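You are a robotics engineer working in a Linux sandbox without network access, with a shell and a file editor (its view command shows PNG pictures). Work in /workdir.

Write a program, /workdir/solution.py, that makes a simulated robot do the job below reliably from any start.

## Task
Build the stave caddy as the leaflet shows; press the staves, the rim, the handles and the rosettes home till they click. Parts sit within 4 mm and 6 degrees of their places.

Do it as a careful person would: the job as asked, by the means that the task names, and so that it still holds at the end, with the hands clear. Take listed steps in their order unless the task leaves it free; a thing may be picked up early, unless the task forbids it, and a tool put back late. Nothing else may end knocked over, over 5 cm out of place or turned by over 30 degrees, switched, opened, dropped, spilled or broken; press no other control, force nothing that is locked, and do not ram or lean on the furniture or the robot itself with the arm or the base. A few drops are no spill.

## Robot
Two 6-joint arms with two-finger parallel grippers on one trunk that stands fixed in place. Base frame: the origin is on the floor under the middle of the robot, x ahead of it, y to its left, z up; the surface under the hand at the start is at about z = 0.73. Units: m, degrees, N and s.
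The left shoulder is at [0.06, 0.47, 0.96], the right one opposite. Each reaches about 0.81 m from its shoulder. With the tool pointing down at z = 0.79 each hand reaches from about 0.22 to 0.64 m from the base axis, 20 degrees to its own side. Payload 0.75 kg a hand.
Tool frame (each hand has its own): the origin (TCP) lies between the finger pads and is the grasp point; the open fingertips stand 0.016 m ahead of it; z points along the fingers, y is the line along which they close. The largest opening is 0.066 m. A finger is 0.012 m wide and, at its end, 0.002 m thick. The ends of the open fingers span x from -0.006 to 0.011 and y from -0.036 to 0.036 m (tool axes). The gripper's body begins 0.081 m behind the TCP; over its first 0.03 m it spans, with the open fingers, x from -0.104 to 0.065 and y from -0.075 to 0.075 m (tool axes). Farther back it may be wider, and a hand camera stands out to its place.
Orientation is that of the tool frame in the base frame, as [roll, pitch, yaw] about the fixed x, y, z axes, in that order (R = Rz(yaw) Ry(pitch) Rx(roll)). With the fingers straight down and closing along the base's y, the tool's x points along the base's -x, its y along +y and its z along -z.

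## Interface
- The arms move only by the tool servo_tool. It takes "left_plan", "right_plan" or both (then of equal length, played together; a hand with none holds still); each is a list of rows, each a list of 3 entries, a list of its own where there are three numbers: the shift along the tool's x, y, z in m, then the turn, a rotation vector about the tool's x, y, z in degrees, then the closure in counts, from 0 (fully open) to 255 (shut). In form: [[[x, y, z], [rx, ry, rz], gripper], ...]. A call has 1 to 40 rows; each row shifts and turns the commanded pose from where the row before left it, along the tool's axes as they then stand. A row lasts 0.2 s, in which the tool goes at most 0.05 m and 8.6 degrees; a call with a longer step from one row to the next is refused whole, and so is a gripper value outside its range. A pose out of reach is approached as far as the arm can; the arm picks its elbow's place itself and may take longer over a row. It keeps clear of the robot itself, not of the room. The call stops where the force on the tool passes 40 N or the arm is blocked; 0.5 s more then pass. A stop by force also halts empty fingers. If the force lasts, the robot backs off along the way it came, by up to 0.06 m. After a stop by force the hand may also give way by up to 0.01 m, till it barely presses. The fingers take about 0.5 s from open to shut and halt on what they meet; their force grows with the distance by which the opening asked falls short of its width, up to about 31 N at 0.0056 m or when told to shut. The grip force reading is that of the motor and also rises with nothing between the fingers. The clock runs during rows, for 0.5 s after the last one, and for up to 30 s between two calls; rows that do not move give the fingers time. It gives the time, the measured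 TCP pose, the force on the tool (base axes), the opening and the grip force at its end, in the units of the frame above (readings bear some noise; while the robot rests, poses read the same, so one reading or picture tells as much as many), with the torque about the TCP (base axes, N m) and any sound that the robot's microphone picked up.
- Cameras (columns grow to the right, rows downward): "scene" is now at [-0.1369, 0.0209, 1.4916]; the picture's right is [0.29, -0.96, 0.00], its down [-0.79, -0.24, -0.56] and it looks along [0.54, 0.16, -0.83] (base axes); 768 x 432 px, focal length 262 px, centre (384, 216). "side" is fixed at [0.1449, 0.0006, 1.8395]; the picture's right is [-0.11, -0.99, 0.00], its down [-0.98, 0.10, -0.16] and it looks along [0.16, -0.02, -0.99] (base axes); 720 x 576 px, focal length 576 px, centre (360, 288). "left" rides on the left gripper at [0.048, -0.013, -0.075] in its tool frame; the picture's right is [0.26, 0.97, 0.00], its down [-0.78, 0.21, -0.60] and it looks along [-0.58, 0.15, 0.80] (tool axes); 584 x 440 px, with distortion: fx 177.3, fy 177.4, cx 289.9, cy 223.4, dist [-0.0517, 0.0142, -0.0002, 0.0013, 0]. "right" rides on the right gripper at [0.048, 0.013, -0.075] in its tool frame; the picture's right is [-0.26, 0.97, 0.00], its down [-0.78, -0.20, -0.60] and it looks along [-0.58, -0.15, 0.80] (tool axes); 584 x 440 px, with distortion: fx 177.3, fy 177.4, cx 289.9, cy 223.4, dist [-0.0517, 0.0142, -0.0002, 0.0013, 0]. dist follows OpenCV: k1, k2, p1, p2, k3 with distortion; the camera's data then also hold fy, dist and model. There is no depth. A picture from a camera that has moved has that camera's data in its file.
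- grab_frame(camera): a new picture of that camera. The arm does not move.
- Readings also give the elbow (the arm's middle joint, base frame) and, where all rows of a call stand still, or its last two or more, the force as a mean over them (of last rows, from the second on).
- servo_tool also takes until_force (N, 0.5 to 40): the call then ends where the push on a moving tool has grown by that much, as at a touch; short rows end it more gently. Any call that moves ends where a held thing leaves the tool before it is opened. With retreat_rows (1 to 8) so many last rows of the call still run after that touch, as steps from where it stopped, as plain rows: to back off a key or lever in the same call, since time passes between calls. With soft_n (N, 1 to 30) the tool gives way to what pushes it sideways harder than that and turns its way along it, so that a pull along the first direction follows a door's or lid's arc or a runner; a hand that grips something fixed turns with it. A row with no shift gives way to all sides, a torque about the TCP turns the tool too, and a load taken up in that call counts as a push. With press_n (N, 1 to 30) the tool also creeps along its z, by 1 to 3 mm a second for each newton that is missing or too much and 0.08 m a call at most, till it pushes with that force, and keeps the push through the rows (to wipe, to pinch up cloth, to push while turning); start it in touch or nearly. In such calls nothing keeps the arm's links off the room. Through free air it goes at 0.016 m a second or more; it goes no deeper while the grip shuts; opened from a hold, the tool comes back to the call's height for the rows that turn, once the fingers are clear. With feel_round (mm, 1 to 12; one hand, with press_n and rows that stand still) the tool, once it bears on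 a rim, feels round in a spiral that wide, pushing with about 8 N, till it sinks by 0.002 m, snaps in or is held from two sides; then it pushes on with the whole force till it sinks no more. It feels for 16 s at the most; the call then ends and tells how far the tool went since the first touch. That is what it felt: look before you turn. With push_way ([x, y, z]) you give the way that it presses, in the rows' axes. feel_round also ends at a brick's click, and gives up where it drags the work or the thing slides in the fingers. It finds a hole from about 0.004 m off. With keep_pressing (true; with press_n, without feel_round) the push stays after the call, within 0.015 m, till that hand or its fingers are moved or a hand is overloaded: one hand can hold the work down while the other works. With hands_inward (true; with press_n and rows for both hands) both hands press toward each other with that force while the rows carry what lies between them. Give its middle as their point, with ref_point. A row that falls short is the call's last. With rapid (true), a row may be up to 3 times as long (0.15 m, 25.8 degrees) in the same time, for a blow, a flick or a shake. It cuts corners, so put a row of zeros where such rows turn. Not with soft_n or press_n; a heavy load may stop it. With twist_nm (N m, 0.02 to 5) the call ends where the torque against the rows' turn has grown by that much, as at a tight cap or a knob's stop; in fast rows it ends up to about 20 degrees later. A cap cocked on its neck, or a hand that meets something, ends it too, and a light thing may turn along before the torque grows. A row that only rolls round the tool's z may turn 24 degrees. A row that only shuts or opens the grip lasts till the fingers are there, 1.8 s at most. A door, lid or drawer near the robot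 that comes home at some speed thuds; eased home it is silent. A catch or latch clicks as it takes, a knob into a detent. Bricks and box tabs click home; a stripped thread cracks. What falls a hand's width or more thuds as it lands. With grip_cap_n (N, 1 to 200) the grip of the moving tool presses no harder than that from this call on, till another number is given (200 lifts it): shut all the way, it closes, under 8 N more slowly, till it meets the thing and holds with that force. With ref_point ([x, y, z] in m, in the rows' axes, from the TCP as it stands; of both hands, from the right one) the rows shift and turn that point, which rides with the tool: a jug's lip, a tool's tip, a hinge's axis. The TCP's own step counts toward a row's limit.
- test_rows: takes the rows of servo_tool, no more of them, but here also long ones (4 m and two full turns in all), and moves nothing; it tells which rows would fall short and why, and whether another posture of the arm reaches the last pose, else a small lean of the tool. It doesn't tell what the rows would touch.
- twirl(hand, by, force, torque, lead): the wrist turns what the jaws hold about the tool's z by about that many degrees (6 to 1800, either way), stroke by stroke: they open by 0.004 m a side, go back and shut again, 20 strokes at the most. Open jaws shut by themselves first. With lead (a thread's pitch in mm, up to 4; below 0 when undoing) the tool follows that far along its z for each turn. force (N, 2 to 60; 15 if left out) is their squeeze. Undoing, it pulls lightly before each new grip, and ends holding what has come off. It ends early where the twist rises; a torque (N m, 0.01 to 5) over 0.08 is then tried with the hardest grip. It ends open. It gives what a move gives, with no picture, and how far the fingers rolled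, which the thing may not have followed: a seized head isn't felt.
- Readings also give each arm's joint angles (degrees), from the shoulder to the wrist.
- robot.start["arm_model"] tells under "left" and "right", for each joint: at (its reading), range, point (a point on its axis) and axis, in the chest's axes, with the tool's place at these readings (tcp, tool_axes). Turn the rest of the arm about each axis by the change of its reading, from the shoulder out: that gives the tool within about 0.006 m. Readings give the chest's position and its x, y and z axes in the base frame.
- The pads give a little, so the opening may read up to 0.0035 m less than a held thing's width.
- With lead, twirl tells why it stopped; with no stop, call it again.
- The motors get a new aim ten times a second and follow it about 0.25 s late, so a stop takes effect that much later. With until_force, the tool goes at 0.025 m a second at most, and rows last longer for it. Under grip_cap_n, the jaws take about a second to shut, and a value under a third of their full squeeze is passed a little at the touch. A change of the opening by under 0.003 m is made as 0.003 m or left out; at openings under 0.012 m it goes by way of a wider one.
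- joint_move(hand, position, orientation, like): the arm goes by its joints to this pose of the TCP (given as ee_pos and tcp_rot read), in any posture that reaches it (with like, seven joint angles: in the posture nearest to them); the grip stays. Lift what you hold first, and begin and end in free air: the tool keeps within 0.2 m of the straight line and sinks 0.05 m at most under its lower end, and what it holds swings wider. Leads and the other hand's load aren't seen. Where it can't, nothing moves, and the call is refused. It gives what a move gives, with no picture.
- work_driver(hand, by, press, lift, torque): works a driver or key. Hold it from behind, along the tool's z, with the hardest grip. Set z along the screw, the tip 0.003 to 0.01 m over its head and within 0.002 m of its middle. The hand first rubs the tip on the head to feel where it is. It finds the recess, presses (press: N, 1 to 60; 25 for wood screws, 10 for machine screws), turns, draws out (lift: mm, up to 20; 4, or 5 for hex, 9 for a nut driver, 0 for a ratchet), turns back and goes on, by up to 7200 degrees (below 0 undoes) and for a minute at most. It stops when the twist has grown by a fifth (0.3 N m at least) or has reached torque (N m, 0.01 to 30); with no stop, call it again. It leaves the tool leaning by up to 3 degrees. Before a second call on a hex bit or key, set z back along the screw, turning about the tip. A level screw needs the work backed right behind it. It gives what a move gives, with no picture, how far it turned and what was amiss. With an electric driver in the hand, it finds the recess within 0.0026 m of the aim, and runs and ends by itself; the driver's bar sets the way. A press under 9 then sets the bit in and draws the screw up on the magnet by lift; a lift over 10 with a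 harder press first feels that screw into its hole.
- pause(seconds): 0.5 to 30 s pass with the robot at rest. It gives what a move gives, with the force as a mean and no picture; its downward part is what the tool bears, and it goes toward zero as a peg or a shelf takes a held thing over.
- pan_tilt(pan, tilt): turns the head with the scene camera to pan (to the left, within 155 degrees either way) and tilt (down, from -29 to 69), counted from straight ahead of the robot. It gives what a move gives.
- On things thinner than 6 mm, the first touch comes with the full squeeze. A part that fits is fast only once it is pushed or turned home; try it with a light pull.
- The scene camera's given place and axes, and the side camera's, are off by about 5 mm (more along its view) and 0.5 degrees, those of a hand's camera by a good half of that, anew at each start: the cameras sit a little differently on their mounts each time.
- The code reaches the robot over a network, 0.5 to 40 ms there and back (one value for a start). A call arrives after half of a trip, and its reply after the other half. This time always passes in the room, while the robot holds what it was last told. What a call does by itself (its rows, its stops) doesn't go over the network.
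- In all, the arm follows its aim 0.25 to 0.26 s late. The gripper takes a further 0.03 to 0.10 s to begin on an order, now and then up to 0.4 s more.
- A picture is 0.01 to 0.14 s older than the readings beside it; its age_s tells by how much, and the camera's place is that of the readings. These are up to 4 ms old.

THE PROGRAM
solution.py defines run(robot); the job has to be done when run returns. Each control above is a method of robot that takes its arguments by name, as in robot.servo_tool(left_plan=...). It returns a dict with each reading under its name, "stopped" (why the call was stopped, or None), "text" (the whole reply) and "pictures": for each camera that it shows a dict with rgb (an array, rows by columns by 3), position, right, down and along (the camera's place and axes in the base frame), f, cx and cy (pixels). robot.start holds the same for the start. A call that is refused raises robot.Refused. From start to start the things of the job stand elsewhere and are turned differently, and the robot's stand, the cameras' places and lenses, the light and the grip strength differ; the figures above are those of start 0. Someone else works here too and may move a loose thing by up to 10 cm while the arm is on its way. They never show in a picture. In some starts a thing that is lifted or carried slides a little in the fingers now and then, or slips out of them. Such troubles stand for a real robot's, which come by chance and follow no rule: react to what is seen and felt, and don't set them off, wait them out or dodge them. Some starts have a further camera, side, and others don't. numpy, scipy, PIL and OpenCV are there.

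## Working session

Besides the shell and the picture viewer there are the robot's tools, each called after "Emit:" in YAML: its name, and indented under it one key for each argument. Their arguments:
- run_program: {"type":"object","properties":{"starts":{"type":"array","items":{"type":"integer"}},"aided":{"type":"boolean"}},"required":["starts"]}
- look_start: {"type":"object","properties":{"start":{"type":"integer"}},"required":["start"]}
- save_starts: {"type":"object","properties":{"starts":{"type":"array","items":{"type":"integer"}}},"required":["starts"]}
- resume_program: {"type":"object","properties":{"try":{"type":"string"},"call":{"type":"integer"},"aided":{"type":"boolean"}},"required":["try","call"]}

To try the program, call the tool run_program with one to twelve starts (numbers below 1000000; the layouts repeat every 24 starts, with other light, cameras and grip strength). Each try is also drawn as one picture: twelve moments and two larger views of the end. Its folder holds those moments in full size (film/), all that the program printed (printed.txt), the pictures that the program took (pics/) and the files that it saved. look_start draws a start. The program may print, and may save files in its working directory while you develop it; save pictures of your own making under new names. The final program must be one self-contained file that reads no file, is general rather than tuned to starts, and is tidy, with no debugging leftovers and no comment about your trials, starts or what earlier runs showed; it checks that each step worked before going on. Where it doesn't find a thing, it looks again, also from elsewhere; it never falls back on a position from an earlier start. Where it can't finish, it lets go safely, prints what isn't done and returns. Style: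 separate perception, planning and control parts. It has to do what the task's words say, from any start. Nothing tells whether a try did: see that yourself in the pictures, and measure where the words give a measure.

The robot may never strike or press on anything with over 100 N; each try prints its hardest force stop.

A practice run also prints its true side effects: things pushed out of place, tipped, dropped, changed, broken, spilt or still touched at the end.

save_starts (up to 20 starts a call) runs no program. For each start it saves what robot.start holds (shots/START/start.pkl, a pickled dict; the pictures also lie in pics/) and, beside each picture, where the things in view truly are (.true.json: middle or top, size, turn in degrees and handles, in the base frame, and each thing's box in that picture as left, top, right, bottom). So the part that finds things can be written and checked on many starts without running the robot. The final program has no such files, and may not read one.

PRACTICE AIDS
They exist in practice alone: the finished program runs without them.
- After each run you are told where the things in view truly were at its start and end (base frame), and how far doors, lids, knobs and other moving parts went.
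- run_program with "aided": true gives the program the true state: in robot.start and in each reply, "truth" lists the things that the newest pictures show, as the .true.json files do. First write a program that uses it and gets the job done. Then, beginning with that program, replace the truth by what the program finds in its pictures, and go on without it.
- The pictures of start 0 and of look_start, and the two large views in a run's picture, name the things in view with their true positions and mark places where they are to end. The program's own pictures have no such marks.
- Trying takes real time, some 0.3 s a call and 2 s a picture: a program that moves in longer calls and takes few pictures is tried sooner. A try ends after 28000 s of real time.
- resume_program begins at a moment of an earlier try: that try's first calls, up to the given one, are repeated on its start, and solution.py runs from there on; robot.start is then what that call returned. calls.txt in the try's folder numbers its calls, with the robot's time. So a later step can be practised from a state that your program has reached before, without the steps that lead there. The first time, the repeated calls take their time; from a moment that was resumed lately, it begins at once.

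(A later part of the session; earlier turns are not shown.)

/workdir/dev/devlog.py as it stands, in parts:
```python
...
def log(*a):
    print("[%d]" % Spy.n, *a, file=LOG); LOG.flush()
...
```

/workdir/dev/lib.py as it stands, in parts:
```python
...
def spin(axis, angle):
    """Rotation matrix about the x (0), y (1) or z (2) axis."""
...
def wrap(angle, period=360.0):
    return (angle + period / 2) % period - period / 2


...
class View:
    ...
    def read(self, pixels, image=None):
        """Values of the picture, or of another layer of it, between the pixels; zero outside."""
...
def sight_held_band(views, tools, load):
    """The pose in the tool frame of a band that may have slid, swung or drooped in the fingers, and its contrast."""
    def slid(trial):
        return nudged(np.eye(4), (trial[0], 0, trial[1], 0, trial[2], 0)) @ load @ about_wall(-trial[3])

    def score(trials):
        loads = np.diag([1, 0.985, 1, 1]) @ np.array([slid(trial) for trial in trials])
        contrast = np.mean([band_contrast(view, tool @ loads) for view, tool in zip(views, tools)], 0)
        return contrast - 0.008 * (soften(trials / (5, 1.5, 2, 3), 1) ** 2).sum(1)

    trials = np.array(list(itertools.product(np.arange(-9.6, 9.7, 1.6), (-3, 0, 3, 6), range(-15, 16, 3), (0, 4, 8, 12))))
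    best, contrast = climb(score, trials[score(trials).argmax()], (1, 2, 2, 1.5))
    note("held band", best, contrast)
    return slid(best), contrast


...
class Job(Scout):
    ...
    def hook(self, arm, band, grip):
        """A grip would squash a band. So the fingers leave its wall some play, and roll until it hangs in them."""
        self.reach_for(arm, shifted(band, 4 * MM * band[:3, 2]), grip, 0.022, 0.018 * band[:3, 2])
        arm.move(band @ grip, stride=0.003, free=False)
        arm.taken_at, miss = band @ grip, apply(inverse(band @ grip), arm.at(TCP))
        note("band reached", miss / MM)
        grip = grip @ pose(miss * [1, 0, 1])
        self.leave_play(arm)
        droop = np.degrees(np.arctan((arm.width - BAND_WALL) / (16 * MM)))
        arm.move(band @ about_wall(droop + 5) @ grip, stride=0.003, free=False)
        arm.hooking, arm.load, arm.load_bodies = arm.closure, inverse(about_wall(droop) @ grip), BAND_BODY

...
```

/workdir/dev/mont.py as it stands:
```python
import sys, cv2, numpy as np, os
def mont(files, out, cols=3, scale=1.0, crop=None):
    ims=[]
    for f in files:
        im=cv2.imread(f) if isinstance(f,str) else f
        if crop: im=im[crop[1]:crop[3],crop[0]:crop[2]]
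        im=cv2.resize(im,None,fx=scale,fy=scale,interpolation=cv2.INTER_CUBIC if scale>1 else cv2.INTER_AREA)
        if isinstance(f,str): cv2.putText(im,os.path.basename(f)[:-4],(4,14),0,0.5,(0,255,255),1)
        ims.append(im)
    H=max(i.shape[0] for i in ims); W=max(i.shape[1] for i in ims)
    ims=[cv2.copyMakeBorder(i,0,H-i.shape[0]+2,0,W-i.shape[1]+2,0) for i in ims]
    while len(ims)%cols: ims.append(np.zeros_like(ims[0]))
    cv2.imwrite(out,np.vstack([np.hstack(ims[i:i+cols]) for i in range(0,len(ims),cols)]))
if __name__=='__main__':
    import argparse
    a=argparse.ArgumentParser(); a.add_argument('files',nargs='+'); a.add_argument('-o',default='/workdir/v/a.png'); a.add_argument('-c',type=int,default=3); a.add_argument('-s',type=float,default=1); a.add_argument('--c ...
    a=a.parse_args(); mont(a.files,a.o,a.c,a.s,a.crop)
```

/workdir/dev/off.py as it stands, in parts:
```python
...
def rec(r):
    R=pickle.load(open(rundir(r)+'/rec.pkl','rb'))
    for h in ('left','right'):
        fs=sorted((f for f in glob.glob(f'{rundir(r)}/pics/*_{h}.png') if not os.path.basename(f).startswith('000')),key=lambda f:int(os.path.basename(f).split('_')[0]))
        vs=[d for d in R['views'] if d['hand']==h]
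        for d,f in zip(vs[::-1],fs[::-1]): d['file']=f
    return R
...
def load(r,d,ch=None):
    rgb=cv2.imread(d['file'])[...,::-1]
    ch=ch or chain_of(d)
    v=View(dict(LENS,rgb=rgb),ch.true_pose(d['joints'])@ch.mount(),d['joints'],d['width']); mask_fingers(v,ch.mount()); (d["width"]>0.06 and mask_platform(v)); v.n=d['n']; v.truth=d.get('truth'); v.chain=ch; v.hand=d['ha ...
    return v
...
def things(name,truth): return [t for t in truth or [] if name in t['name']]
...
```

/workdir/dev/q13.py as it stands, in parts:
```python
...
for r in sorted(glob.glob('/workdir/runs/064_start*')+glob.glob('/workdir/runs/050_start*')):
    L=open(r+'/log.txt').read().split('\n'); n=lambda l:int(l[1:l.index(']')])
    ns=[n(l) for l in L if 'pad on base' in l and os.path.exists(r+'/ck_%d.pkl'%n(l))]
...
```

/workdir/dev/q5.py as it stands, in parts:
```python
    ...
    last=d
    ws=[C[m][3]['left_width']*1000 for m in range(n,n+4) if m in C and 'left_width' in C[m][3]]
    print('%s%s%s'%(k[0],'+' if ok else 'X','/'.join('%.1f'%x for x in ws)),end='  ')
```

View /workdir/v/a.png

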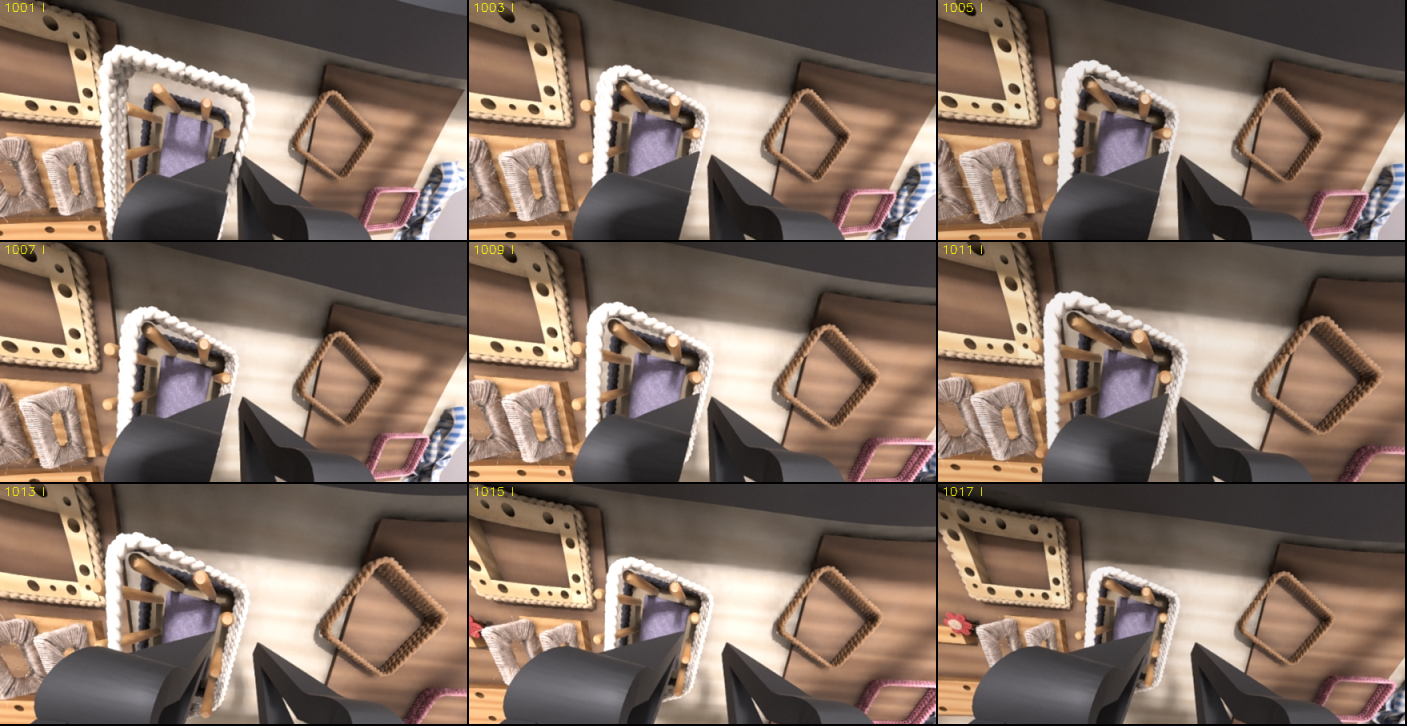

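```bash
cd /workdir/dev; cat > q15.py <<'E'
from off import *
import sys
for d in sorted(glob.glob('/workdir/runs/%s*'%sys.argv[1])):
    L=open(d+'/log.txt').read().split('\n'); n=lambda l:int(l[1:l.index(']')])
    C={c[0]:c for c in pickle.load(open(d+'/rec.pkl','rb'))['calls']}
    for i,l in enumerate(L):
        if 'band reached' in l:
            end=next((x for x in L[i:] if 'TRUTH' in x or 'TROUBLE' in x),None)
            if end is None: continue
            held=[x.split('held band ')[1] for x in L[i:L.index(end)] if 'held band' in x]
            ws=[(round(C[m][3]['left_width']*1000,1)) for m in range(n(l)+1,n(end)) if m in C and 'left_width' in C[m][3]]
            out=[w for k,w in enumerate(ws) if k==0 or abs(w-ws[k-1])>0.15]
            print(d[-7:],n(l),l.split('reached')[1],'ok ' if 'True True' in end else 'BAD',' '.join('%g'%w for w in out if w<13),'|',held[-1:] )
E
./py q15.py 071 | cut -c1-170
```

```text
start66 420  [ 0.93 -0.79 -1.3 ] ok  8.5 7.5 7.1 | ['[-0.34  0.   -0.29  0.83] 0.796']
start66 448  [-0.08 -0.41 -1.72] BAD 7.8 8.2 8.5 | ['[-3.44 -0.5   0.29  2.5 ] 0.391']
start66 476  [ 0.4   0.73 -1.79] BAD 7.8 8.2 8.5 | ['[-4.29 -0.81 -0.29  1.6 ] 0.379']
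start66 504  [ 0.73 -0.24 -1.46] ok  7.5 7.1 7.5 7.1 | ['[-0.34  0.    0.69  0.  ] 0.642']
start66 530  [ 0.11 -0.25 -2.04] ok  7.8 8.2 | ['[-0.1   0.46  0.21  1.99] 0.782']
start66 556  [-0.42  1.94 -1.25] BAD 8.5 7.1 7.1 8.2 8.5 | ['[-2.99 -0.98  0.69 -0.77] 0.39']
start66 587  [ 0.01  1.05 -1.46] BAD 7.1 8.5 7.1 7.1 8.5 8.5 7.1 8.5 | []
start66 620  [-0.16  1.35 -1.5 ] ok  7.1 8.5 7.1 8.8 7.5 7.8 | ['[-3.1   0.19  0.71  2.5 ] 0.763']
start67 443  [-0.98  0.86 -1.09] BAD 8.1 8.4 8.1 | ['[-12.37   0.48   0.48  -0.59] 0.405']
start67 468  [-0.33  0.54 -0.79] BAD 8.1 8.4 | ['[-11.54  -0.21   0.    -0.61] 0.429']
start67 494  [-0.07  0.23  0.11] ok  7.3 | ['[ 1.24 -0.69 -4.27  1.5 ] 0.765']
start67 523  [-1.55  0.14 -0.55] ok  8.1 8.4 8.1 | ['[0.3  0.89 0.   4.36] 0.626']
start67 547  [-0.53  0.8  -1.74] ok  8.1 | ['[-0.    0.5   1.37  1.72] 0.777']
start67 578  [-0.5  -0.85 -0.75] ok  7.8 8.1 8.4 | ['[0.51 0.77 0.17 4.  ] 0.765']
start68 419  [ 1.44 -1.89 -2.15] BAD 8.3 8.3 7.1 8.3 7.1 8.3 7 8.1 8.3 7.8 | ['[-9.14 -0.23 13.81 -2.08] 0.433']
start68 461  [ 1.02 -1.04 -1.98] ok  7.7 | ['[-7.    0.5  -0.21  1.5 ] 0.773']
start68 491  [ 0.43 -0.26 -1.93] ok  7.7 | ['[0.34 0.   0.   0.73] 0.623']
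start68 516  [ 0.48  0.38 -2.58] ok  7.3 7.1 | ['[-0.15 -0.6   0.29  0.6 ] 0.789']
start68 545  [-0.95  1.38 -2.04] ok  8.1 8.3 8.1 8.3 8.5 | ['[-1.99  0.48  0.77  4.  ] 0.755']
start69 406  [-0.01  0.32 -0.92] ok  7.6 8 | ['[-1.2   0.71  0.48  3.31] 0.742']
start69 437  [-0.39 -0.36 -1.55] ok  7.6 | ['[0.1  0.5  0.79 1.05] 0.661']
start69 462  [ 1.27 -0.56 -1.94] ok  7.8 | ['[-0.    0.08  0.48  1.5 ] 0.767']
start69 490  [-2.33 -0.49 -1.03] ok  7.6 7.8 8 | ['[ 0.9   0.42 -0.6   2.86] 0.798']
start70 472  [ 0.56 -0.48 -0.99] BAD 8 8.4 8 | ['[0.45 0.   2.58 4.  ] 0.422']
start70 497  [ 0.47 -0.95 -1.01] ok  8 8.4 8 8.4 | ['[-0.84  1.08  0.08  2.65] 0.79']
start70 525  [-0.28 -0.25 -0.59] ok  8 | ['[0.69 0.4  1.   2.5 ] 0.628']
start70 552  [ 0.41  0.78 -0.6 ] ok  8 8.4 | ['[0.6  0.6  0.23 2.97] 0.76']
start70 581  [-0.55 -1.55 -0.88] BAD 8.4 8.4 8 6.1 7.2 | ['[-6.89  0.69  0.09 12.  ] 0.455']
start70 610  [ 0.03 -0.78 -0.49] BAD 8.4 8.4 7.6 4.9 | ['[-0.34 -0.27  0.48 11.68] 0.674']
start70 756  [ 0.2   0.76 -0.12] BAD 8.4 8.4 8.4 7.2 | []
start71 441  [-0.03 -0.56 -0.74] ok  8.1 8.4 | ['[1.   1.9  0.77 1.81] 0.746']
start71 469  [-0.34  0.07 -1.29] ok  8.1 8.4 8.1 8.7 | ['[1.2  0.1  0.12 3.55] 0.599']
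start71 496  [-0.04 -0.1  -0.26] ok  7.2 | ['[0.45 0.23 0.6  1.5 ] 0.775']
start71 527  [-1.39  0.75 -0.8 ] ok  9 8.4 7.5 7.2 | ['[-0.3   0.    0.    0.82] 0.744']
start73 505  [-0.02  0.67 -4.43] ok  7 7.6 7.8 | ['[ 0.6  -1.11  0.71  0.83] 0.816']
start73 560  [ 0.38  0.51 -3.01] BAD 8.7 8.4 8.7 8.7 7 8.1 6.2 5 | ['[ 0.45 -1.06 -0.23 -2.19] 0.633']
start73 658  [ 0.46 -2.47 -7.62] BAD  | []
start73 726  [-0.2  -1.17 -7.94] BAD  | []
start73 744  [-0.47 -0.42 -5.29] ok  7.3 7.6 7.3 | ['[ 0.21 -0.42  2.1   0.73] 0.758']
start73 781  [-0.75 -0.13 -3.01] BAD 8.1 6.4 8.1 | ['[ 0.46  0.48 -1.4   3.55] 0.507']
start73 810  [ 0.67  0.27 -2.94] ok  8.4 7.3 7.6 7.3 | ['[-4.5  -0.39 -0.98  0.77] 0.714']
start78 407  [-0.72  1.   -1.08] BAD 8 8.3 8.1 | ['[-1.6   0.21  0.    4.31] 0.734']
start78 435  [ 0.07  0.39 -0.72] ok  7.7 | ['[-3.44  0.21  7.17  2.86] 0.663']
start78 462  [-3.61 -0.64 -1.4 ] ok  7.8 8 | ['[ 0.6   0.42 -0.19  3.1 ] 0.621']
start78 492  [-0.06  1.57 -1.58] ok  8 8.3 | ['[ 0.6   0.31 -0.08  3.19] 0.781']
start78 521  [-0.37 -0.35 -0.39] ok  8.3 7.4 7.1 7.3 | ['[-0.34  0.31 -0.21  1.65] 0.781']
start82 452  [-0.52  1.68 -1.76] BAD 8.1 8.6 | ['[-0.88 -0.08 -1.89 -1.14] 0.44']
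start82 480  [-0.8   1.4  -1.46] ok  7.5 | ['[-0.    0.23 -0.98  1.5 ] 0.789']
start82 510  [-0.06 -0.26 -1.08] ok  7.5 7.2 | ['[-0.   -0.31  1.19  1.13] 0.739']
start82 549  [-0.45 -0.66 -1.57] ok  7.7 7.9 8.1 7.9 | ['[0.69 0.12 0.52 3.23] 0.765']
start82 578  [-0.15  1.83 -1.21] ok  7.4 | ['[ 0.79  0.19 -0.27  2.5 ] 0.746']
```

```bash
cd /workdir/dev; cat > q16.py <<'E'
from off import *
for r,a,b in (('071_start70',581,592),('071_start70',610,630),('071_start73',560,584),('071_start73',781,790),('071_start66',448,456),('071_start67',443,450)):
    C={c[0]:c for c in rec(r)['calls']}; S={x[1]:len(x[3]) for x in rec(r)['notes']}
    print(r,' '.join('%d%s:%.1f/%.1f'%(m,'' if S.get(m) else 'g',C[m][3]['left_width']*1000,C[m][3]['left_finger_force']) for m in range(a,b) if 'left_width' in C[m][3] and C[m][1]=='servo_tool'))
print(C[445][3]['text'])
E
./py q16.py; ./py q15.py 064 | cut -c1-150 | grep -E "BAD| [3-6](\.[0-9])? "; ./py q15.py 050 | cut -c1-150 | grep -E "BAD| [3-6](\.[0-9])? "
```

```text
071_start70 581:22.0/0.1 582g:8.4/1.7 583g:14.1/0.1 584g:8.4/0.1 585g:14.1/0.0 586g:8.0/0.0 587:6.1/18.9 588:7.2/0.1 589:7.2/0.1 591:7.2/0.0
071_start70 610:22.0/0.0 611g:8.4/1.2 612g:14.1/0.0 613g:8.4/0.7 614g:13.7/0.1 615g:7.6/0.5 616:4.9/17.1 617:4.9/17.3 618:4.9/17.0 620:4.9/17.1 622:4.9/16.6 623:4.9/17.1 624:4.9/17.4 625:4.9/16.9 626:4.9/16.7 627:4.9/17.1 628:4.9/17.4 629:4.9/17.4
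071_start73 560:21.6/0.1 561g:8.7/4.5 562g:13.7/0.1 563g:8.4/3.9 564g:14.0/0.1 565g:8.7/2.7 566g:13.7/0.0 567g:8.7/4.5 568g:13.4/0.1 569g:7.0/4.0 570g:13.7/0.0 571g:8.1/3.0 572:6.2/24.8 573:5.0/20.7 574:5.0/20.3 575:5.0/20.4 577:5.0/20.9 579:5.0/20.7 580:5.0/20.0 581:5.0/20.4 582:5.0/20.4 583g:30.0/0.2
071_start73 781:21.3/0.0 782g:8.1/0.1 783:6.4/18.8 784:8.1/0.1 785:8.1/0.1 787:8.1/0.0 789:8.1/0.2
071_start66 448:22.1/0.2 449g:7.8/0.0 450:8.2/0.1 451:8.5/0.1 452:8.5/0.1 454:8.5/0.1 455:8.5/0.1
071_start67 443:21.9/0.0 444g:8.1/0.1 445:8.4/0.2 446:8.1/0.1 447:8.1/0.1 449:8.1/0.2
time_s: 757.3
left_ee_pos: [0.5217, 0.1848, 0.7548]
left_tcp_rot: [171.0, -0.9, 118.3]
left_wrist_force: [4.6, -3.1, 0.2]
left_torque: [-0.02, 0.07, 0.01]
left_width: 0.0084
left_finger_force: 0.2
left_joint angles: [34.8, 51.1, 0.0, 69.0, -10.1, 57.1, -21.7]
left_elbow: [0.282, 0.3152, 1.102]
right_ee_pos: [0.3303, -0.3505, 1.0028]
right_tcp_rot: [175.0, 1.0, -165.1]
right_wrist_force: [1.9, 0.8, 0.2]
right_torque: [0.0, -0.03, 0.04]
right_width: 0.0659
right_finger_force: 0.0
right_joint angles: [20.5, -11.8, 0.0, 114.2, 5.0, 76.2, 4.4]
right_elbow: [0.0571, -0.4711, 1.266]
left joints allow a turn about the tool's z of: [150.0, -190.0]
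chest position: [0.0001, -0.0, 0.9601]
chest axes: [[1.0, 0.0, 0.0], [0.0, 1.0, 0.0], [0.0, 0.0, 1.0]]
head pan, tilt: [5.1, 55.0]
start48 443  [-0.35 -0.21 -0.41] BAD 8.8 | ['[-5.59  0.1  -0.42  4.73] 0.455']
start48 521  [ 0.19 -0.   -0.67] BAD 8.6 8.4 | ['[-4.8   0.71  0.69  5.5 ] 0.451']
start50 433  [ 0.05 -0.01 -0.79] BAD 8.5 8.3 8.5 | ['[0.39 0.33 0.12 4.51] 0.709']
start50 454  [-0.76 -0.03  0.31] BAD 9 8.6 | ['[-3.2  -0.1  -0.19 -1.05] 0.462']
start55 444  [ 0.31 -0.11 -0.34] BAD 8.4 | ['[-0.75  0.79  1.29  4.54] 0.742']
start56 439  [-1.4   1.53 -1.31] BAD 8.3 8.6 | ['[ 0.69  0.69 -0.48  3.64] 0.808']
start56 462  [ 0.23  0.5  -0.82] BAD 8.3 8.6 8.3 | ['[-6.76 -0.23 -6.4  -3.13] 0.434']
start57 485  [-0.74  2.47 -2.06] BAD 7.6 | ['[-5.1  -0.21 -4.    0.92] 0.369']
start64 460  [ 0.06 -1.2   0.43] BAD 9.2 8.7 | ['[-0.49  0.42 -1.6   3.27] 0.387']
start65 449  [-0.35  0.62 -1.48] BAD 8.5 | ['[-0.24  0.48  0.48  4.  ] 0.773']
start65 475  [ 0.01 -0.48 -0.35] BAD 8.5 8.8 | ['[-5.04 -3.12  1.23 -2.91] 0.429']
start65 498  [-2.    0.19 -0.62] BAD 8.2 8.5 | ['[ 0.94  1.19 -0.69  3.49] 0.717']
start65 521  [-0.34  0.48 -0.02] BAD 7.5 7.8 | ['[-6.95  1.12 17.42  2.55] 0.66']
start65 601  [ 0.51 -0.29 -0.99] BAD 8.8 8.5 8.2 | ['[-1.6  -0.08 -1.12 -1.87] 0.461']
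start65 650  [ 0.4   0.5  -1.05] BAD 8.5 8.2 | ['[-5.1  -0.08 -0.42 -1.81] 0.486']
start65 676  [ 0.62 -0.28 -1.02] BAD 7.8 7.5 8.5 | []
start24 435  [ 1.19 -0.7  -0.62] BAD 7.9 | ['[0.61 0.37 0.37 1.5 ] 0.799']
start29 481  [ 0.02  0.2  -0.89] BAD 9 8.4 | ['[-0.24  0.1   0.77  6.23] 0.39']
start29 506  [-0.22  0.09 -0.79] BAD 8.7 8.3 | ['[-0.9   0.73  0.58  4.96] 0.407']
start29 594  [-0.72 -2.62 -0.66] ok  7.9 8.3 8.5 | ['[ 0.6   0.43 -0.02  5.1 ] 0.767']
start29 629  [-0.49  0.06 -0.71] BAD 8.5 6.5 8.9 8.7 | ['[-7.3   0.19  0.89 -1.13] 0.456']
start32 430  [-0.43  1.88 -2.05] BAD 8.8 8.4 8.6 | ['[-4.6  0.   0.6  2.5] 0.501']
start33 459  [ -0.96   6.33 -14.04] BAD 8.2 9 | ['[-3.71  0.48 -1.98  8.  ] 0.4']
start35 429  [-1.17 -0.57 -0.12] ok  8 8.2 8.5 8.3 | ['[-0.    1.   -0.98  5.5 ] 0.767']
start35 475  [ 0.    0.76 -1.5 ] BAD 8.2 7.8 8.5 | []
start37 476  [ 0.05 -0.84 -1.6 ] BAD 8.6 8.1 8.8 | ['[-0.15  0.07  0.29  2.75] 0.68']
start44 520  [-0.45 -0.6  -1.79] BAD 9 8.5 8.3 | ['[-6.64  0.    3.06  0.73] 0.401']
```

```bash
cd /workdir/dev; cat src/41_table.py; grep -h "spot " ../runs/0{50,64,71}_start*/log.txt | awk '{printf "%s%s ", $3,$4}'; echo; grep -E "pad on base|slide|pad grip" ../runs/071_start69/log.txt | cut -c1-120; sed -n 385,440p ../runs/071_start73/log.txt | grep -v checkpoint | cut -c1-150; ls ../runs/071_start76/ck* | head -3
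```

```text
# ======================================================================================
# Perception: the table
# ======================================================================================

def mosaic(chart, views):
    """The middle colour of each cell of a chart over the views that show it; black if none does."""
    layers = np.array([np.where(view.shows(chart.points)[..., None], chart.of(view), np.nan) for view in views])
    layers[0][np.isnan(layers).all(0)] = 0
    return np.nanmedian(layers, 0).astype(np.float32)


def sight_room(views, base):
    """Points of the table about the base, and how far each is from the nearest edge of anything else."""
    chart = Chart((0.42, base[1, 3]), 0.27, TABLE, 2 * MM)
    smooth = cv2.GaussianBlur(np.log(mosaic(chart, views) + 25), (0, 0), 1.0)
    slope = np.hypot(cv2.Sobel(smooth, cv2.CV_32F, 1, 0), cv2.Sobel(smooth, cv2.CV_32F, 0, 1)).max(2) / 8
    local = apply(inverse(base), chart.points)
    edges = (slope > 0.035) & (box_distance(local[..., 0], local[..., 1], *BASE_HALF) > 0.02)
    labels, _ = ndimage.label(edges, np.ones((3, 3)))
    edges &= np.bincount(labels.ravel())[labels] > 120
    return chart.points, ndimage.distance_transform_edt(~edges) * chart.cell
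[0.31 [0.320.02] [0.36 [0.310.02] [0.41 [0.31 [0.36 [0.36 [0.31 [0.360.01] [0.35 [0.31 [0.31 [0.31 [0.36 [0.31 [0.310.02] [0.41 [0.31 [0.31 [0.36 [0.36 [0.31 [0.31 [0.360.01] [0.35 [0.31 [0.36 [0.31 [0.34 [0.320.01] [0.310.02] [0.450.06] [0.31 [0.310. [0.34 
[78] pad grip [ 396.63 -435.06  737.2 ] 0.964 0.0 [ 0.   0.  19.6]
[99] pad on base [0.73 0.63 0.  ] -0.104 [0.86 0.81 0.25 0.31]
[140] pad on base [0.67 0.61 0.  ] -0.046 [0.94 0.89 0.29 0.2 ]
[166] pad on base [0.72 0.54 0.  ] -0.114 [0.71 0.74 0.31 0.07]
[194] pad on base [0.52 0.54 0.  ] 0.123 [0.88 0.85 0.23 0.19]
[219] pad on base [0.74 0.47 0.  ] -0.175 [0.84 0.81 0.25 0.23]
[260] pad on base [0.77 0.46 0.  ] 0.031 [0.87 0.77 0.19 0.19]
[286] pad on base [0.61 0.55 0.  ] 0.205 [0.9  0.87 0.19 0.22]
[311] pad on base [0.67 0.59 0.  ] 0.132 [0.8  0.73 0.09 0.19]
[333] pad on base [0.64 0.69 0.  ] 0.156 [0.81 0.81 0.19 0.04]
[374] pad on base [0.56 0.54 0.  ] 0.027 [0.83 0.87 0.22 0.16]
[396] pad on base [0.61 0.58 0.  ] 0.668 [0.89 0.89 0.19 0.03]
[932] try -0.4 0 [-0.89 -0.29  4.45] [-0.98  0.74 -0.04] [-1.66 -0.78 -2.55] [ 0.1 -0.7  1.5]
[934] caddy [ 2.74  0.37 84.7 ] -1.218 [0.45 0.15 0.2  0.17 0.13] None
[934] STUCK
[939] caddy [ 2.99 -7.65 84.5 ] 1.653 [0.65 0.66 0.22 0.11 0.64 0.02 0.17 0.06 0.14] None
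[939] rosette on [[ 1.36 -0.25  0.04]] False
[948]    >> heard: snap
[948] press 5 [ 6.   0.1 -0.5  3.1  8.7] [20.   0.5 -0.8 -1.7 17.5] 1
[952] caddy [-0.06 -0.11 84.61] 0.049 [0.67 0.68 0.17 0.13 0.01 0.15 0.   0.13 0.19] None
[952] rosette on [[0.37 0.42 0.02]] True
[956] rosette [ 387.92 -371.21  740.51] 0.0 0.0 0.748
[956] rosette grip 0.983 0.0 0.0
[958] rosette again [ 0.3  -0.2   0.02] 0.0 0.767
[960] reached [-1.34 -0.55 -1.57]
[961] closed 0.024
[964] caddy [ 0.11 -0.12 84.61] 0.05 [0.87] None
[966] caddy [ 0.18  0.33 84.92] 0.206 [0.86] None
[966] held rosette [ 0.66  0.14 -1.84 -0.14  3.91 -8.98 -0.44] 0.744 0.03
[968] land [-0.22  0.29  4.18] [0.17 1.51 4.25]
[972] land [ 0.73 -0.34  4.28] [1.57 2.1  4.16]
[975] land [-0.63  0.07  3.94] [-0.34  1.81  3.63]
[978] land [-0.45 -0.    3.78] [-0.12  1.16  0.89]
[980] press 2 [ 6.  -0.5  0.2 -1.3  7.6] [ 9.5 -0.5  0.2 -1.7 12.6] 0
[981] try -0.4 0 [-0.45 -0.    3.78] [-0.12  1.16  0.89] [-0.16  0.18 -1.5 ] [ 1.   2.1 -2.8]
[983] caddy [ 0.79 -2.91 85.8 ] 3.059 [0.49 0.57 0.18 0.  ] None
[983] TROUBLE it has missed its hole
[987] caddy [  63.15 -107.05   82.04] -83.19 [0.21 0.   0.04 0.35 0.02 0.18] None
[989] caddy [ 102.23 -162.58   83.71] -15.29 [0.   0.24 0.06 0.01] None
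[991] caddy [105.18 -91.33  88.04] -21.202 [0.03 0.07 0.1  0.16 0.   0.02] None
[993] caddy [ 0.87 -5.56 80.96] -5.939 [0.21 0.08 0.2  0.13] None
[995] caddy [ 135.58 -101.92   84.05] -49.627 [0.16 0.31 0.15 0.14 0.11 0.   0.19] None
[997] caddy [15.42 67.96 84.84] 39.823 [0.19 0.11 0.19 0.07 0.  ] None
[999] caddy [-6.96  5.77 83.12] -1.595 [0.31 0.18 0.1  0.1 ] None
[1001] caddy [ 109.29 -106.81   86.45] -84.358 [0.13 0.12 0.1  0.22 0.19 0.  ] None
[1003] caddy [-3.05 33.47 89.99] -54.347 [0.09 0.16 0.19 0.22 0.14] None
[1005] caddy [129.34 132.34  84.18] 6.041 [0.   0.18 0.07 0.03 0.14 0.  ] None
[1007] caddy [27.12 67.18 85.26] -39.468 [0.11 0.12 0.1  0.13 0.   0.12 0.02] None
[1009] caddy [-24.58  69.25  84.91] 67.075 [0.07 0.89] None
[1009] TROUBLE the base is no longer where it was
[1013] caddy [ 0.05 -0.01 84.44] -0.126 [0.96] None
[1015] caddy [ 0.16  0.24 84.7 ] 0.068 [1.] None
[1015] held rosette [-1.7  -0.1   1.98  7.54  1.91  9.67 -0.38] 0.674 0.03
[1019] land [0.24 0.22 4.85] [0.39 1.   3.09]
[1021] press 2 [6.  0.3 0.6 3.  9. ] [ 9.5  0.4  0.4  3.  11.9] 0
[1022] try -0.4 0 [0.24 0.22 4.85] [0.39 1.   3.09] [1.61 0.66 3.05] [0.8 4.  0. ]
[1024] caddy [-0.55  0.16 84.44] 0.678 [0.93] None
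[1024] TROUBLE it has missed its hole
[1028] caddy [ 0.3  -0.02 84.07] -0.189 [0.93] None
[1030] caddy [ 0.04  0.04 84.93] 0.19 [0.99] None
[1030] held rosette [ 0.19 -0.04 -0.02 -0.92  3.03  0.18 -0.53] 0.766 0.03
[1034] land [ 1.29 -0.42  5.48] [ 1.   -0.72  0.43]
[1036] press 2 [ 6.   1.  -0.7 -1.7  7.4] [ 9.5  1.2 -0.7 -2.9 12.3] 0
[1037] try -1.9 0 [ 1.29 -0.42  5.48] [ 1.   -0.72  0.43] [ 0.06 -2.84 -2.92] [-1.9 -2.3 -2.4]
../runs/071_start76/ck_108.pkl
../runs/071_start76/ck_126.pkl
../runs/071_start76/ck_129.pkl
```

```bash
cd /workdir/dev; cat > q17.py <<'E'
from off import *
import sys
# pad against base over a run; rosette pushes
for d in sorted(glob.glob('/workdir/runs/071*')+glob.glob('/workdir/runs/064*')):
    last=None; out=[]
    for v in rec(d)['views']:
        b,p=things('base',v['truth']),things('pad',v['truth'])
        if b and p and p[0]['centre'][2]>0.75:
            r=(spin(2,-b[0]['yaw'])@(np.array(p[0]['centre'])-b[0]['centre']))[:2]*1000; s=np.r_[r,wrap(p[0]['yaw']-b[0]['yaw'],180)]
            if last is None or np.abs(s-last).max()>2.2: out.append('%d:%s b%s/%d'%(v['n'],s.round().astype(int).tolist(),(np.array(b[0]['centre'][:2])*1000).round().astype(int).tolist(),b[0]['yaw'])); last=s
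    print(d[-11:],*out[:6])
E
./py q17.py | cut -c1-220; cd ../runs; for r in 071_start* 064_start*; do echo -n "${r: -2}: "; sed -n '/checkpoint handle/,$p' $r/log.txt | sed -n '/held rosette/,$p' | grep -E " land | try |STUCK|snap" | awk '/ land /{printf "L%s ", $NF} / try /{printf "T%s ", $(NF-3)} /STUCK/{printf "STUCK "} /snap/{printf "snap | "}'; echo; done | tr -d ']'
```

```text
064_start48 81:[53, -116, 38] b[308, -20]/-14 92:[1, 0, 0] b[308, -20]/-14 109:[53, -116, 37] b[308, -20]/-14 120:[-2, -1, 1] b[308, -20]/-14
064_start50 83:[46, -115, 32] b[314, -25]/-10 91:[0, -1, 0] b[314, -25]/-10
064_start53 108:[-29, 103, 85] b[355, -31]/172 110:[-40, 123, 25] b[355, -31]/172 121:[2, 0, -1] b[355, -31]/172
064_start55 87:[41, -118, 33] b[302, -16]/-9 97:[1, 0, 0] b[302, -16]/-9
064_start56 86:[69, -103, 47] b[313, 14]/-23 97:[0, -1, 0] b[313, 14]/-23
064_start57 83:[-53, 114, 28] b[406, -28]/165 91:[0, 1, 0] b[406, -28]/165
064_start59
064_start60 89:[-52, 115, 35] b[311, -15]/167 97:[2, 0, 0] b[311, -15]/167
064_start61 112:[-39, 97, -89] b[354, -17]/167 114:[-55, 117, 31] b[354, -17]/167 125:[-1, 0, -1] b[354, -17]/167
064_start63 94:[-49, 121, 30] b[355, -23]/167 105:[1, 1, 0] b[355, -23]/167
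064_start64 93:[61, -110, 40] b[321, -16]/-18 101:[1, -1, -1] b[321, -16]/-18
064_start65 126:[-45, 105, 65] b[309, -18]/168 135:[-2, 0, 0] b[309, -18]/168
071_start66 94:[-37, 109, 61] b[355, 13]/169 105:[-1, 0, 0] b[355, 13]/169
071_start67 93:[-47, 104, 62] b[359, -12]/167 99:[0, -1, 0] b[359, -12]/167
071_start68 84:[45, -118, 32] b[302, -21]/-10 95:[-1, 0, 0] b[302, -21]/-10
071_start69 89:[57, -113, 33] b[355, -23]/-15 99:[1, 1, 0] b[355, -23]/-15 656:[1, 3, 0] b[351, -37]/-19 660:[-2, 5, 0] b[367, -52]/-32
071_start70 84:[22, -118, 22] b[301, -38]/0 92:[0, -3, 1] b[301, -38]/0 109:[24, -119, 21] b[301, -38]/0 118:[-1, -2, 1] b[301, -38]/0
071_start71 94:[40, -98, 48] b[344, -72]/-3 105:[0, -1, 0] b[344, -72]/-3
071_start73 118:[28, -97, -87] b[317, 4]/-10 120:[46, -115, 33] b[317, 4]/-10 131:[2, -3, 0] b[317, 4]/-10 148:[43, -119, 33] b[317, 4]/-10 159:[-1, 1, -1] b[317, 4]/-10 987:[2, -1, 0] b[298, 8]/9
071_start75 99:[-46, 98, 69] b[306, 18]/166 105:[1, 1, 0] b[306, 18]/166
071_start76
071_start78 92:[-48, 117, 37] b[307, -17]/168 103:[-1, -1, 0] b[307, -17]/168
071_start82 108:[23, -99, -89] b[311, 6]/-5 110:[37, -120, 31] b[311, 6]/-5 119:[1, -2, 0] b[311, 6]/-5
071_start83 84:[-31, 122, 26] b[336, -9]/177 97:[9, 1, -1] b[336, -9]/177 112:[-37, 123, 23] b[336, -9]/177 123:[-2, 1, -1] b[336, -9]/177 140:[-32, 122, 23] b[336, -9]/177 151:[3, 0, 0] b[336, -9]/177
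66: L-0.01 T[ L-0.38 snap | T[1.2 L-0.71 snap | T-8.44 
67: L-0.81 snap | T-8.52 L-1.09 T-6.97 snap | 
68: L-1.25 snap | T-9.37 L-1.13 T-6.05 snap | 
69: L-1.88 snap | T0.8 L2.22 T2.33 L T[-0.9 L0.15 T-2.44 L2.95 T3.14 L0.04 T-3.84 snap | 
70: 
71: L-1.58 T snap | L-1.96 T[ snap | 
73: L2.57 L-0.04 T[ STUCK snap | L4.25 L4.16 L3.63 L0.89 T[ L3.09 T[0.8 L0.43 T-2.92 STUCK snap | 
75: 
76: 
78: L T-5.43 snap | L-0.67 T-6.46 snap | 
82: L0.28 L0.11 T[ snap | L-2.29 snap | T-9.57 
83: 
48: L-1.27 T[ L-1.61 snap | T-12.14 L-1.91 snap | T[ 
50: L-1.41 snap | T L-0.93 T[ snap | 
53: L-1.52 T snap | L-2.25 T[1.1 snap | 
55: L snap | T[ L-1.08 T snap | 
56: 
57: L-1.17 T-7.04 snap | L-0.56 snap | T-9.62 
59: 
60: L-1.31 T L-0.99 snap | T-10.96 L L L T L2.37 T2.56 L-0.71 T[ STUCK snap | 
61: L-2.95 snap | T[ L2.17 L0.37 T-4.13 snap | 
63: L-0.23 T[-0.9 STUCK snap | L-1.19 T1.2 snap | 
64: L-1.22 T[0.3 L-0.44 T-0.42 L-1.23 T-1.22 L-0.48 T[0.8 L-0.55 T-0.59 L-1.83 snap | T[ L-0.28 L-1.54 snap | T 
65: L-2.29 snap | T-10.17 L-1.44 T-6.43 snap | 
```

```bash
cd /workdir/runs; for r in 071_start69 064_start60 064_start64; do echo == $r; sed -n '/held rosette/,$p' $r/log.txt | grep -E "held ros| land | try |STUCK|snap|press|rosette grip|TROUB|closed|rosette on" | cut -c1-130 | head -34; done; sed -n 60,146p ../dev/src/47_handle.py
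```

```text
== 071_start69
[593] held rosette [  1.49  -0.21  -2.34  -1.22  -1.47 -31.89  -0.03] 0.872 0.03
[597] land [0.89 0.47 7.13] [-0.48  0.75 -1.88]
[601]    >> heard: snap
[601] press 3 [ 6.  -0.5  0.7 -4.6  5.1] [13.  -0.   0.9 -9.7 13.3] 1
[602] try -0.4 0 [0.89 0.47 7.13] [-0.48  0.75 -1.88] [-0.45  0.61 -9.26] [ 0.8  1.8 -1. ]
[606] rosette on [[-0.12 -0.77  0.02]] True
[610] rosette grip 0.985 0.0 0.0
[616] closed 0.024
[621] held rosette [-0.26  0.23 -2.02 -4.08 -0.6  -9.14  0.03] 0.846 0.03
[625] land [ 0.33 -0.36  5.33] [0.78 0.02 2.22]
[627] press 2 [ 6.   0.6 -0.4  2.2  7.3] [ 9.5  0.4 -0.5  2.2 11.2] 0
[628] try -0.4 0 [ 0.33 -0.36  5.33] [0.78 0.02 2.22] [ 0.1  -1.12  2.33] [-1.3 -1.6  0.3]
[630] TROUBLE it has missed its hole
[636] held rosette [ 0.16  0.07 -0.23  0.49  2.82  0.23  0.08] 0.756 0.03
[639] land [0.71 0.35 3.9 ] [0.76 0.89 2.1 ]
[640] press 1 [ 6.   0.7  1.   2.1 10.6] [ 6.   0.7  1.   2.1 10.6] 0
[641] try -0.4 0 [0.71 0.35 3.9 ] [0.76 0.89 2.1 ] [-0.04  0.06  2.51] [-0.9 -0.4  0. ]
[643] TROUBLE it has missed its hole
[649] held rosette [-0.28 -0.21 -1.08  2.44 -0.54  0.21  0.18] 0.821 0.03
[651] land [-0.18  0.52  4.66] [-0.38  1.15  0.15]
[653] press 2 [ 6.  -0.6  0.8 -0.6  7.1] [ 9.5 -0.7  0.5 -2.5 10.8] 0
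[654] try -1.9 0 [-0.18  0.52  4.66] [-0.38  1.15  0.15] [-1.88 -0.77 -2.44] [-0.1 -0.4 -1.3]
[656] TROUBLE it has missed its hole
[662] TROUBLE the base is no longer where it was
[668] held rosette [ 0.21  0.07 -0.17 -0.02  0.98 -0.31  0.05] 0.833 0.03
[670] land [-0.01 -0.58  4.76] [ 0.75 -0.08  2.95]
[671] press 1 [ 6.   0.8 -0.1  2.9 11.1] [ 6.   0.8 -0.1  2.9 11.1] 0
[672] try 1.1 0 [-0.01 -0.58  4.76] [ 0.75 -0.08  2.95] [1.83 1.27 3.14] [-0.1  0.4 -0.6]
[674] TROUBLE it has missed its hole
[680] held rosette [-0.16  0.03  0.67  0.17 -1.15  0.41  0.12] 0.859 0.03
[684] land [0.64 0.7  5.14] [0.39 0.05 0.04]
[688] press 4 [ 6.  -0.  -0.4 -0.8  7.5] [16.5  0.5 -0.2 -4.1 19. ] 0
[689] try -0.4 1.5 [0.64 0.7  5.14] [0.39 0.05 0.04] [-1.52 -0.15 -3.84] [-0.8 -0.7  1.9]
[693] rosette on [[ 0.32 -0.27  0.02]] False
== 064_start60
[592] held rosette [-0.16  0.73  8.09 -1.15 -8.19 20.07 -0.16] 0.821 0.024
[594] land [0.24 0.23 4.82] [-0.46 -0.54 -1.31]
[595] press 1 [ 6.  -0.2 -0.4 -1.4 12.4] [ 6.  -0.2 -0.4 -1.4 12.4] 0
[596] try -0.4 0 [0.24 0.23 4.82] [-0.46 -0.54 -1.31] [-0.44 -0.49 -1.3 ] [0.7 1.8 0.8]
[598] TROUBLE it has missed its hole
[604] held rosette [ 0.16  0.15 -0.9   2.64  3.86 -2.19 -0.23] 0.805 0.03
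[606] land [-0.44  0.45  4.7 ] [ 0.15  0.92 -0.99]
[610]    >> heard: snap
[610] press 4 [ 6.   0.6  0.1 -3.8  5.1] [ 16.5   0.3  -0.7 -11.   17.1] 1
[611] try -0.4 0 [-0.44  0.45  4.7 ] [ 0.15  0.92 -0.99] [ -0.4   -0.83 -10.96] [-0.2  0.4 -2.2]
[615] rosette on [[-0.23  0.08  0.03]] True
[619] rosette grip 0.981 0.0 0.0
[625] closed 0.023
[630] held rosette [ 3.63  0.45  1.52 -0.41  2.87 -1.48 -0.24] 0.846 0.029
[634] land [-0.02 -0.34  4.28] [1.49 1.62 3.4 ]
[639] land [1.15 0.43 5.38] [1.48 0.09 3.3 ]
[642] land [-0.77  0.24  4.78] [-0.24  0.17  3.4 ]
[644] press 2 [ 6.  -0.5 -0.3  3.3  8.2] [ 9.5 -0.4 -0.3  3.2 10.9] 0
[645] try -0.4 0 [-0.77  0.24  4.78] [-0.24  0.17  3.4 ] [-1.4  -2.03  3.4 ] [-0.6 -1.8 -0.8]
[647] TROUBLE it has missed its hole
[653] held rosette [-0.04  0.21  1.26 -2.34 -1.    0.77 -0.33] 0.872 0.03
[657] land [0.1  0.66 5.15] [0.64 0.87 2.37]
[659] press 2 [6.  0.5 0.5 2.5 8.9] [ 9.5  0.4  0.3  2.4 13.3] 0
[660] try -0.4 0 [0.1  0.66 5.15] [0.64 0.87 2.37] [-0.2  -0.38  2.56] [-0.3  1.4 -0.4]
[662] TROUBLE it has missed its hole
[668] held rosette [-0.04 -0.01  0.67  1.48  0.68 -0.84 -0.23] 0.821 0.03
[671] land [-0.76  0.44  4.48] [-0.27  1.43 -0.71]
[673] press 2 [ 6.  -0.3  1.3 -1.3  7. ] [ 9.5 -0.2  1.3 -2.9 10.8] 0
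[674] try -1.9 0 [-0.76  0.44  4.48] [-0.27  1.43 -0.71] [-1.47 -1.17 -2.23] [ 0.1 -1.7 -3.1]
[676] STUCK
[681] rosette on [[-0.05 -0.27  0.02]] False
[694]    >> heard: snap
[694] press 5 [ 6.  -2.7  0.3  2.9  9.5] [20.  -2.4  1.7 -1.7 22. ] 1
[698] rosette on [[-0.47 -0.37  0.02]] True
== 064_start64
[618] held rosette [ -0.57   0.09   3.2   -0.95  -4.81 -30.2    0.08] 0.8 0.029
[620] land [0.36 0.31 4.  ] [-0.24 -0.86 -1.22]
[621] press 1 [ 6.  -0.2 -0.9 -1.2  9.5] [ 6.  -0.2 -0.9 -1.2  9.5] 0
[622] try -0.4 0 [0.36 0.31 4.  ] [-0.24 -0.86 -1.22] [-0.1  -0.23 -1.31] [0.3 1.9 1. ]
[624] TROUBLE it has missed its hole
[630] held rosette [ 0.03  0.15 -1.37  2.41  0.6  -1.25 -0.07] 0.79 0.03
[632] land [ 0.39 -0.15  4.94] [-0.07  0.83 -0.44]
[633] press 1 [ 6.   0.   1.1 -0.4 11.6] [ 6.   0.   1.1 -0.4 11.6] 0
[634] try -0.4 0 [ 0.39 -0.15  4.94] [-0.07  0.83 -0.44] [-0.13  0.89 -0.42] [0.8 1.7 1.1]
[636] TROUBLE it has missed its hole
[642] held rosette [ 0.03 -0.07  0.87 -1.03 -1.3   1.11 -0.01] 0.782 0.03
[646] land [-0.13 -0.03  4.08] [ 0.97  0.45 -1.23]
[647] press 1 [ 6.   1.1  0.5 -1.2 11.1] [ 6.   1.1  0.5 -1.2 11.1] 0
[648] try -1.9 0 [-0.13 -0.03  4.08] [ 0.97  0.45 -1.23] [ 0.55 -0.53 -1.22] [0.9 0.3 0.1]
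[650] TROUBLE it has missed its hole
[656] held rosette [-0.    0.15 -1.06  1.19  0.61 -0.87 -0.08] 0.821 0.03
[660] land [0.77 1.56 6.25] [ 0.62  0.88 -0.48]
[661] press 1 [ 6.   0.8  0.8 -0.5  9.8] [ 6.   0.8  0.8 -0.5  9.8] 0
[662] try 1.1 0 [0.77 1.56 6.25] [ 0.62  0.88 -0.48] [ 1.27  1.7  -0.48] [0.8 1.3 1. ]
[664] TROUBLE it has missed its hole
[670] held rosette [-0.08 -0.04  0.22 -0.27 -0.76  0.44 -0.06] 0.808 0.03
[672] land [0.9  0.34 4.37] [ 0.54  0.63 -0.55]
[673] press 1 [ 6.   0.6  0.5 -0.6 11.7] [ 6.   0.6  0.5 -0.6 11.7] 0
[674] try -0.4 1.5 [0.9  0.34 4.37] [ 0.54  0.63 -0.55] [-0.98  0.9  -0.59] [-0.6 -0.6  0.2]
[676] TROUBLE it has missed its hole
[682] held rosette [ 0.05 -0.05  0.03  1.15  0.2  -0.68 -0.07] 0.846 0.03
[685] land [ 0.64 -0.02  5.06] [ 0.05  0.61 -1.83]
[690]    >> heard: snap
[690] press 4 [ 6.   0.1  0.2 -4.   4.4] [ 16.5  -0.5  -0.7 -10.3  15.3] 1
[691] try -0.4 -1.5 [ 0.64 -0.02  5.06] [ 0.05  0.61 -1.83] [  0.12  -1.98 -10.34] [ 0.1  0.1 -0.2]
[695] rosette on [[ 0.48 -0.16  0.01]] True
[699] rosette grip 0.523 32.0 20.0
[704] closed 0.023
[709] held rosette [  1.41  -0.15  -0.38   2.74  -4.71 -29.39   0.06] 0.795 0.029
    pixels = view.project(points)
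    red, blue = view.read(pixels, redness(view)), view.read(pixels)[:, 2] + 10
    plain, full = np.percentile(red, (40, 97))
    red = np.clip(2 * (red - plain) / max(full - plain, 30) - 0.4, 0, 1)
    cream = np.clip(2 * blue / np.average(blue, weights=red + 1e-3) - 2.4, 0, 1) * (1 - red)
    eyes, rays = (view.eye - places[:, None, :3, 3]) @ places[:, :3, :3], (points - view.eye) @ places[:, :3, :3]
    depths = []
    for height, radius, half in ROSETTE_BALLS:
        eye, ray = (eyes - height * UP) / (radius, radius, half), rays / (radius, radius, half)
        nearest = -(eye * ray).sum(-1) / (ray * ray).sum(-1)
        inside = (1 - ((eye + nearest[..., None] * ray) ** 2).sum(-1)) / (ray * ray).sum(-1)
        depths.append(np.where(inside > 0, nearest - np.sqrt(np.abs(inside)), np.inf))
    petals, heart, _ = (depths == np.min(depths, 0)) & np.isfinite(depths)
    return (petals @ (2 * red - 1) + heart @ (2 * cream - 1)) / (red.sum() + heart.sum(1) + 30)


def fit_rosette(views, place, rise=0.1):
    """The pose of a rosette that stands or has tipped over, from a guess, and its likeness.

    rise is how far (mm) it may be from the guessed height.
    """
    middle = apply(place, ROSETTE_FACE * UP)

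    def likeness(places):
        return np.mean([rosette_likeness(view, middle, np.array(places)) for view in views], 0)

    def lying(x, y, way, tilt=ROSETTE_TIPPED):
        turn = spin(2, way) @ spin(1, tilt)
        return pose((*middle[:2] + np.array([x, y]) * MM - ROSETTE_FACE * turn[:2, 2], place[2, 3]), turn)

    shift, marks = fit_outline(views, lambda shift, eye: heart_outline(shifted(lying(0, 0, 0, 0), shift * MM)), (3, 3, rise),
                               layer=redness, reaches=(4, 3, 2))
    standing = shifted(lying(0, 0, 0, 0), shift * MM)
    trials = list(itertools.product(range(-8, 9, 4), range(-8, 9, 4), range(0, 360, 45)))
    start = trials[likeness([lying(*trial) for trial in trials]).argmax()]
    best, score = climb(lambda trials: likeness([lying(*trial) for trial in trials]), start, (1.5, 1.5, 12), 3)
    return max((standing, (likeness([standing])[0] + support(marks)) / 2), (lying(*best), score), key=lambda fit: fit[1])


def find_rosettes(view, middle, half, z):
    """Poses at which the view seems to show rosettes whose pins end at height z."""
    chart = Chart(middle, half, z + ROSETTE_FACE, 1.5 * MM)
    layer = view.shows(chart.points) * np.clip(chart.of(view, redness(view)), 0, 70)

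    def paint(x, y):
        r = np.hypot(x, y) / ROSETTE_RADIUS
        petals, around = (r > 0.3) & (r < 0.9), (r > 1.2) & (r < 1.6)
        return petals / petals.sum() - around / around.sum()

    guesses = [pose((x, y, z)) for x, y, _, score in chart.matches(layer, paint, 0.025, [0], 4, 0.025) if score > 14]
    fits = [fit_rosette([view], guess) for guess in guesses]
    return [place for place, likeness in fits if likeness > 0.36]


PETAL_MIDDLES = np.array([spin(2, turn) @ PETAL_MIDDLE for turn in range(0, 360, 60) for _ in range(9)])
PETAL_NORMALS = np.array([heading(turn + along) for turn in range(0, 360, 60) for along in range(-80, 81, 20)])


def rosette_outline(place, swell):
    """Points and tangents of a rosette's petals and heart; blur makes the red seem to swell."""
    heart, around = circles(HEART_TOP * UP, HEART_RADIUS - swell, 24)
    points = np.vstack([PETAL_MIDDLES + (PETAL_RADIUS + swell) * PETAL_NORMALS, heart])
    return apply(place, points), np.vstack([np.cross(UP, PETAL_NORMALS), around]) @ place[:3, :3].T


def sight_held_rosette(view, tool, load):
    """The pose in the tool frame of a rosette that may have slid or tipped in the fingers, and the fit's support.

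    Its distance and its tilt show less clearly than its slide, and count less.
    """
    view, middle = view.riding_with(view), apply(load, ROSETTE_FACE * UP)
    sight = unit(middle - apply(inverse(tool), view.eye))
    squashed = tool @ np.diag([1, min(view.width / 0.029, 1), 1, 1])

    def slid(change):
        shift = (np.array([change[0], change[1], 0]) + change[2] * sight) * MM
        return pose(middle + shift, from_rotvec([change[3], change[4], 0])) @ pose(-middle) @ load @ flat_pose(0, 0, 0, change[5])

    def outline(change, eye):
        return rosette_outline(squashed @ slid(change), change[6] * MM)

    trials = np.array([(x, 0, 0, 0, pitch, turn, 0) for x in range(-8, 9, 2) for pitch in (-10, 0, 10) for turn in range(-30, 30, 6)])
    scores = [edge_strength(view, *outline(trial, view.eye))[0].mean() for trial in trials]
    fits = [fit_outline([view], outline, (4, 0.5, 1.5, 5, 8, 100, 0.3), start, yarn_colours) for start in trials[np.argsort(scores)[-3:]]]
    change, marks = max(fits, key=lambda fit: support(fit[1]))
    note("held rosette", change, support(marks), view.width)
    return slid(change * [1, 1, 0.7, 0.7, 0.7, 1, 1]), support(marks)
```

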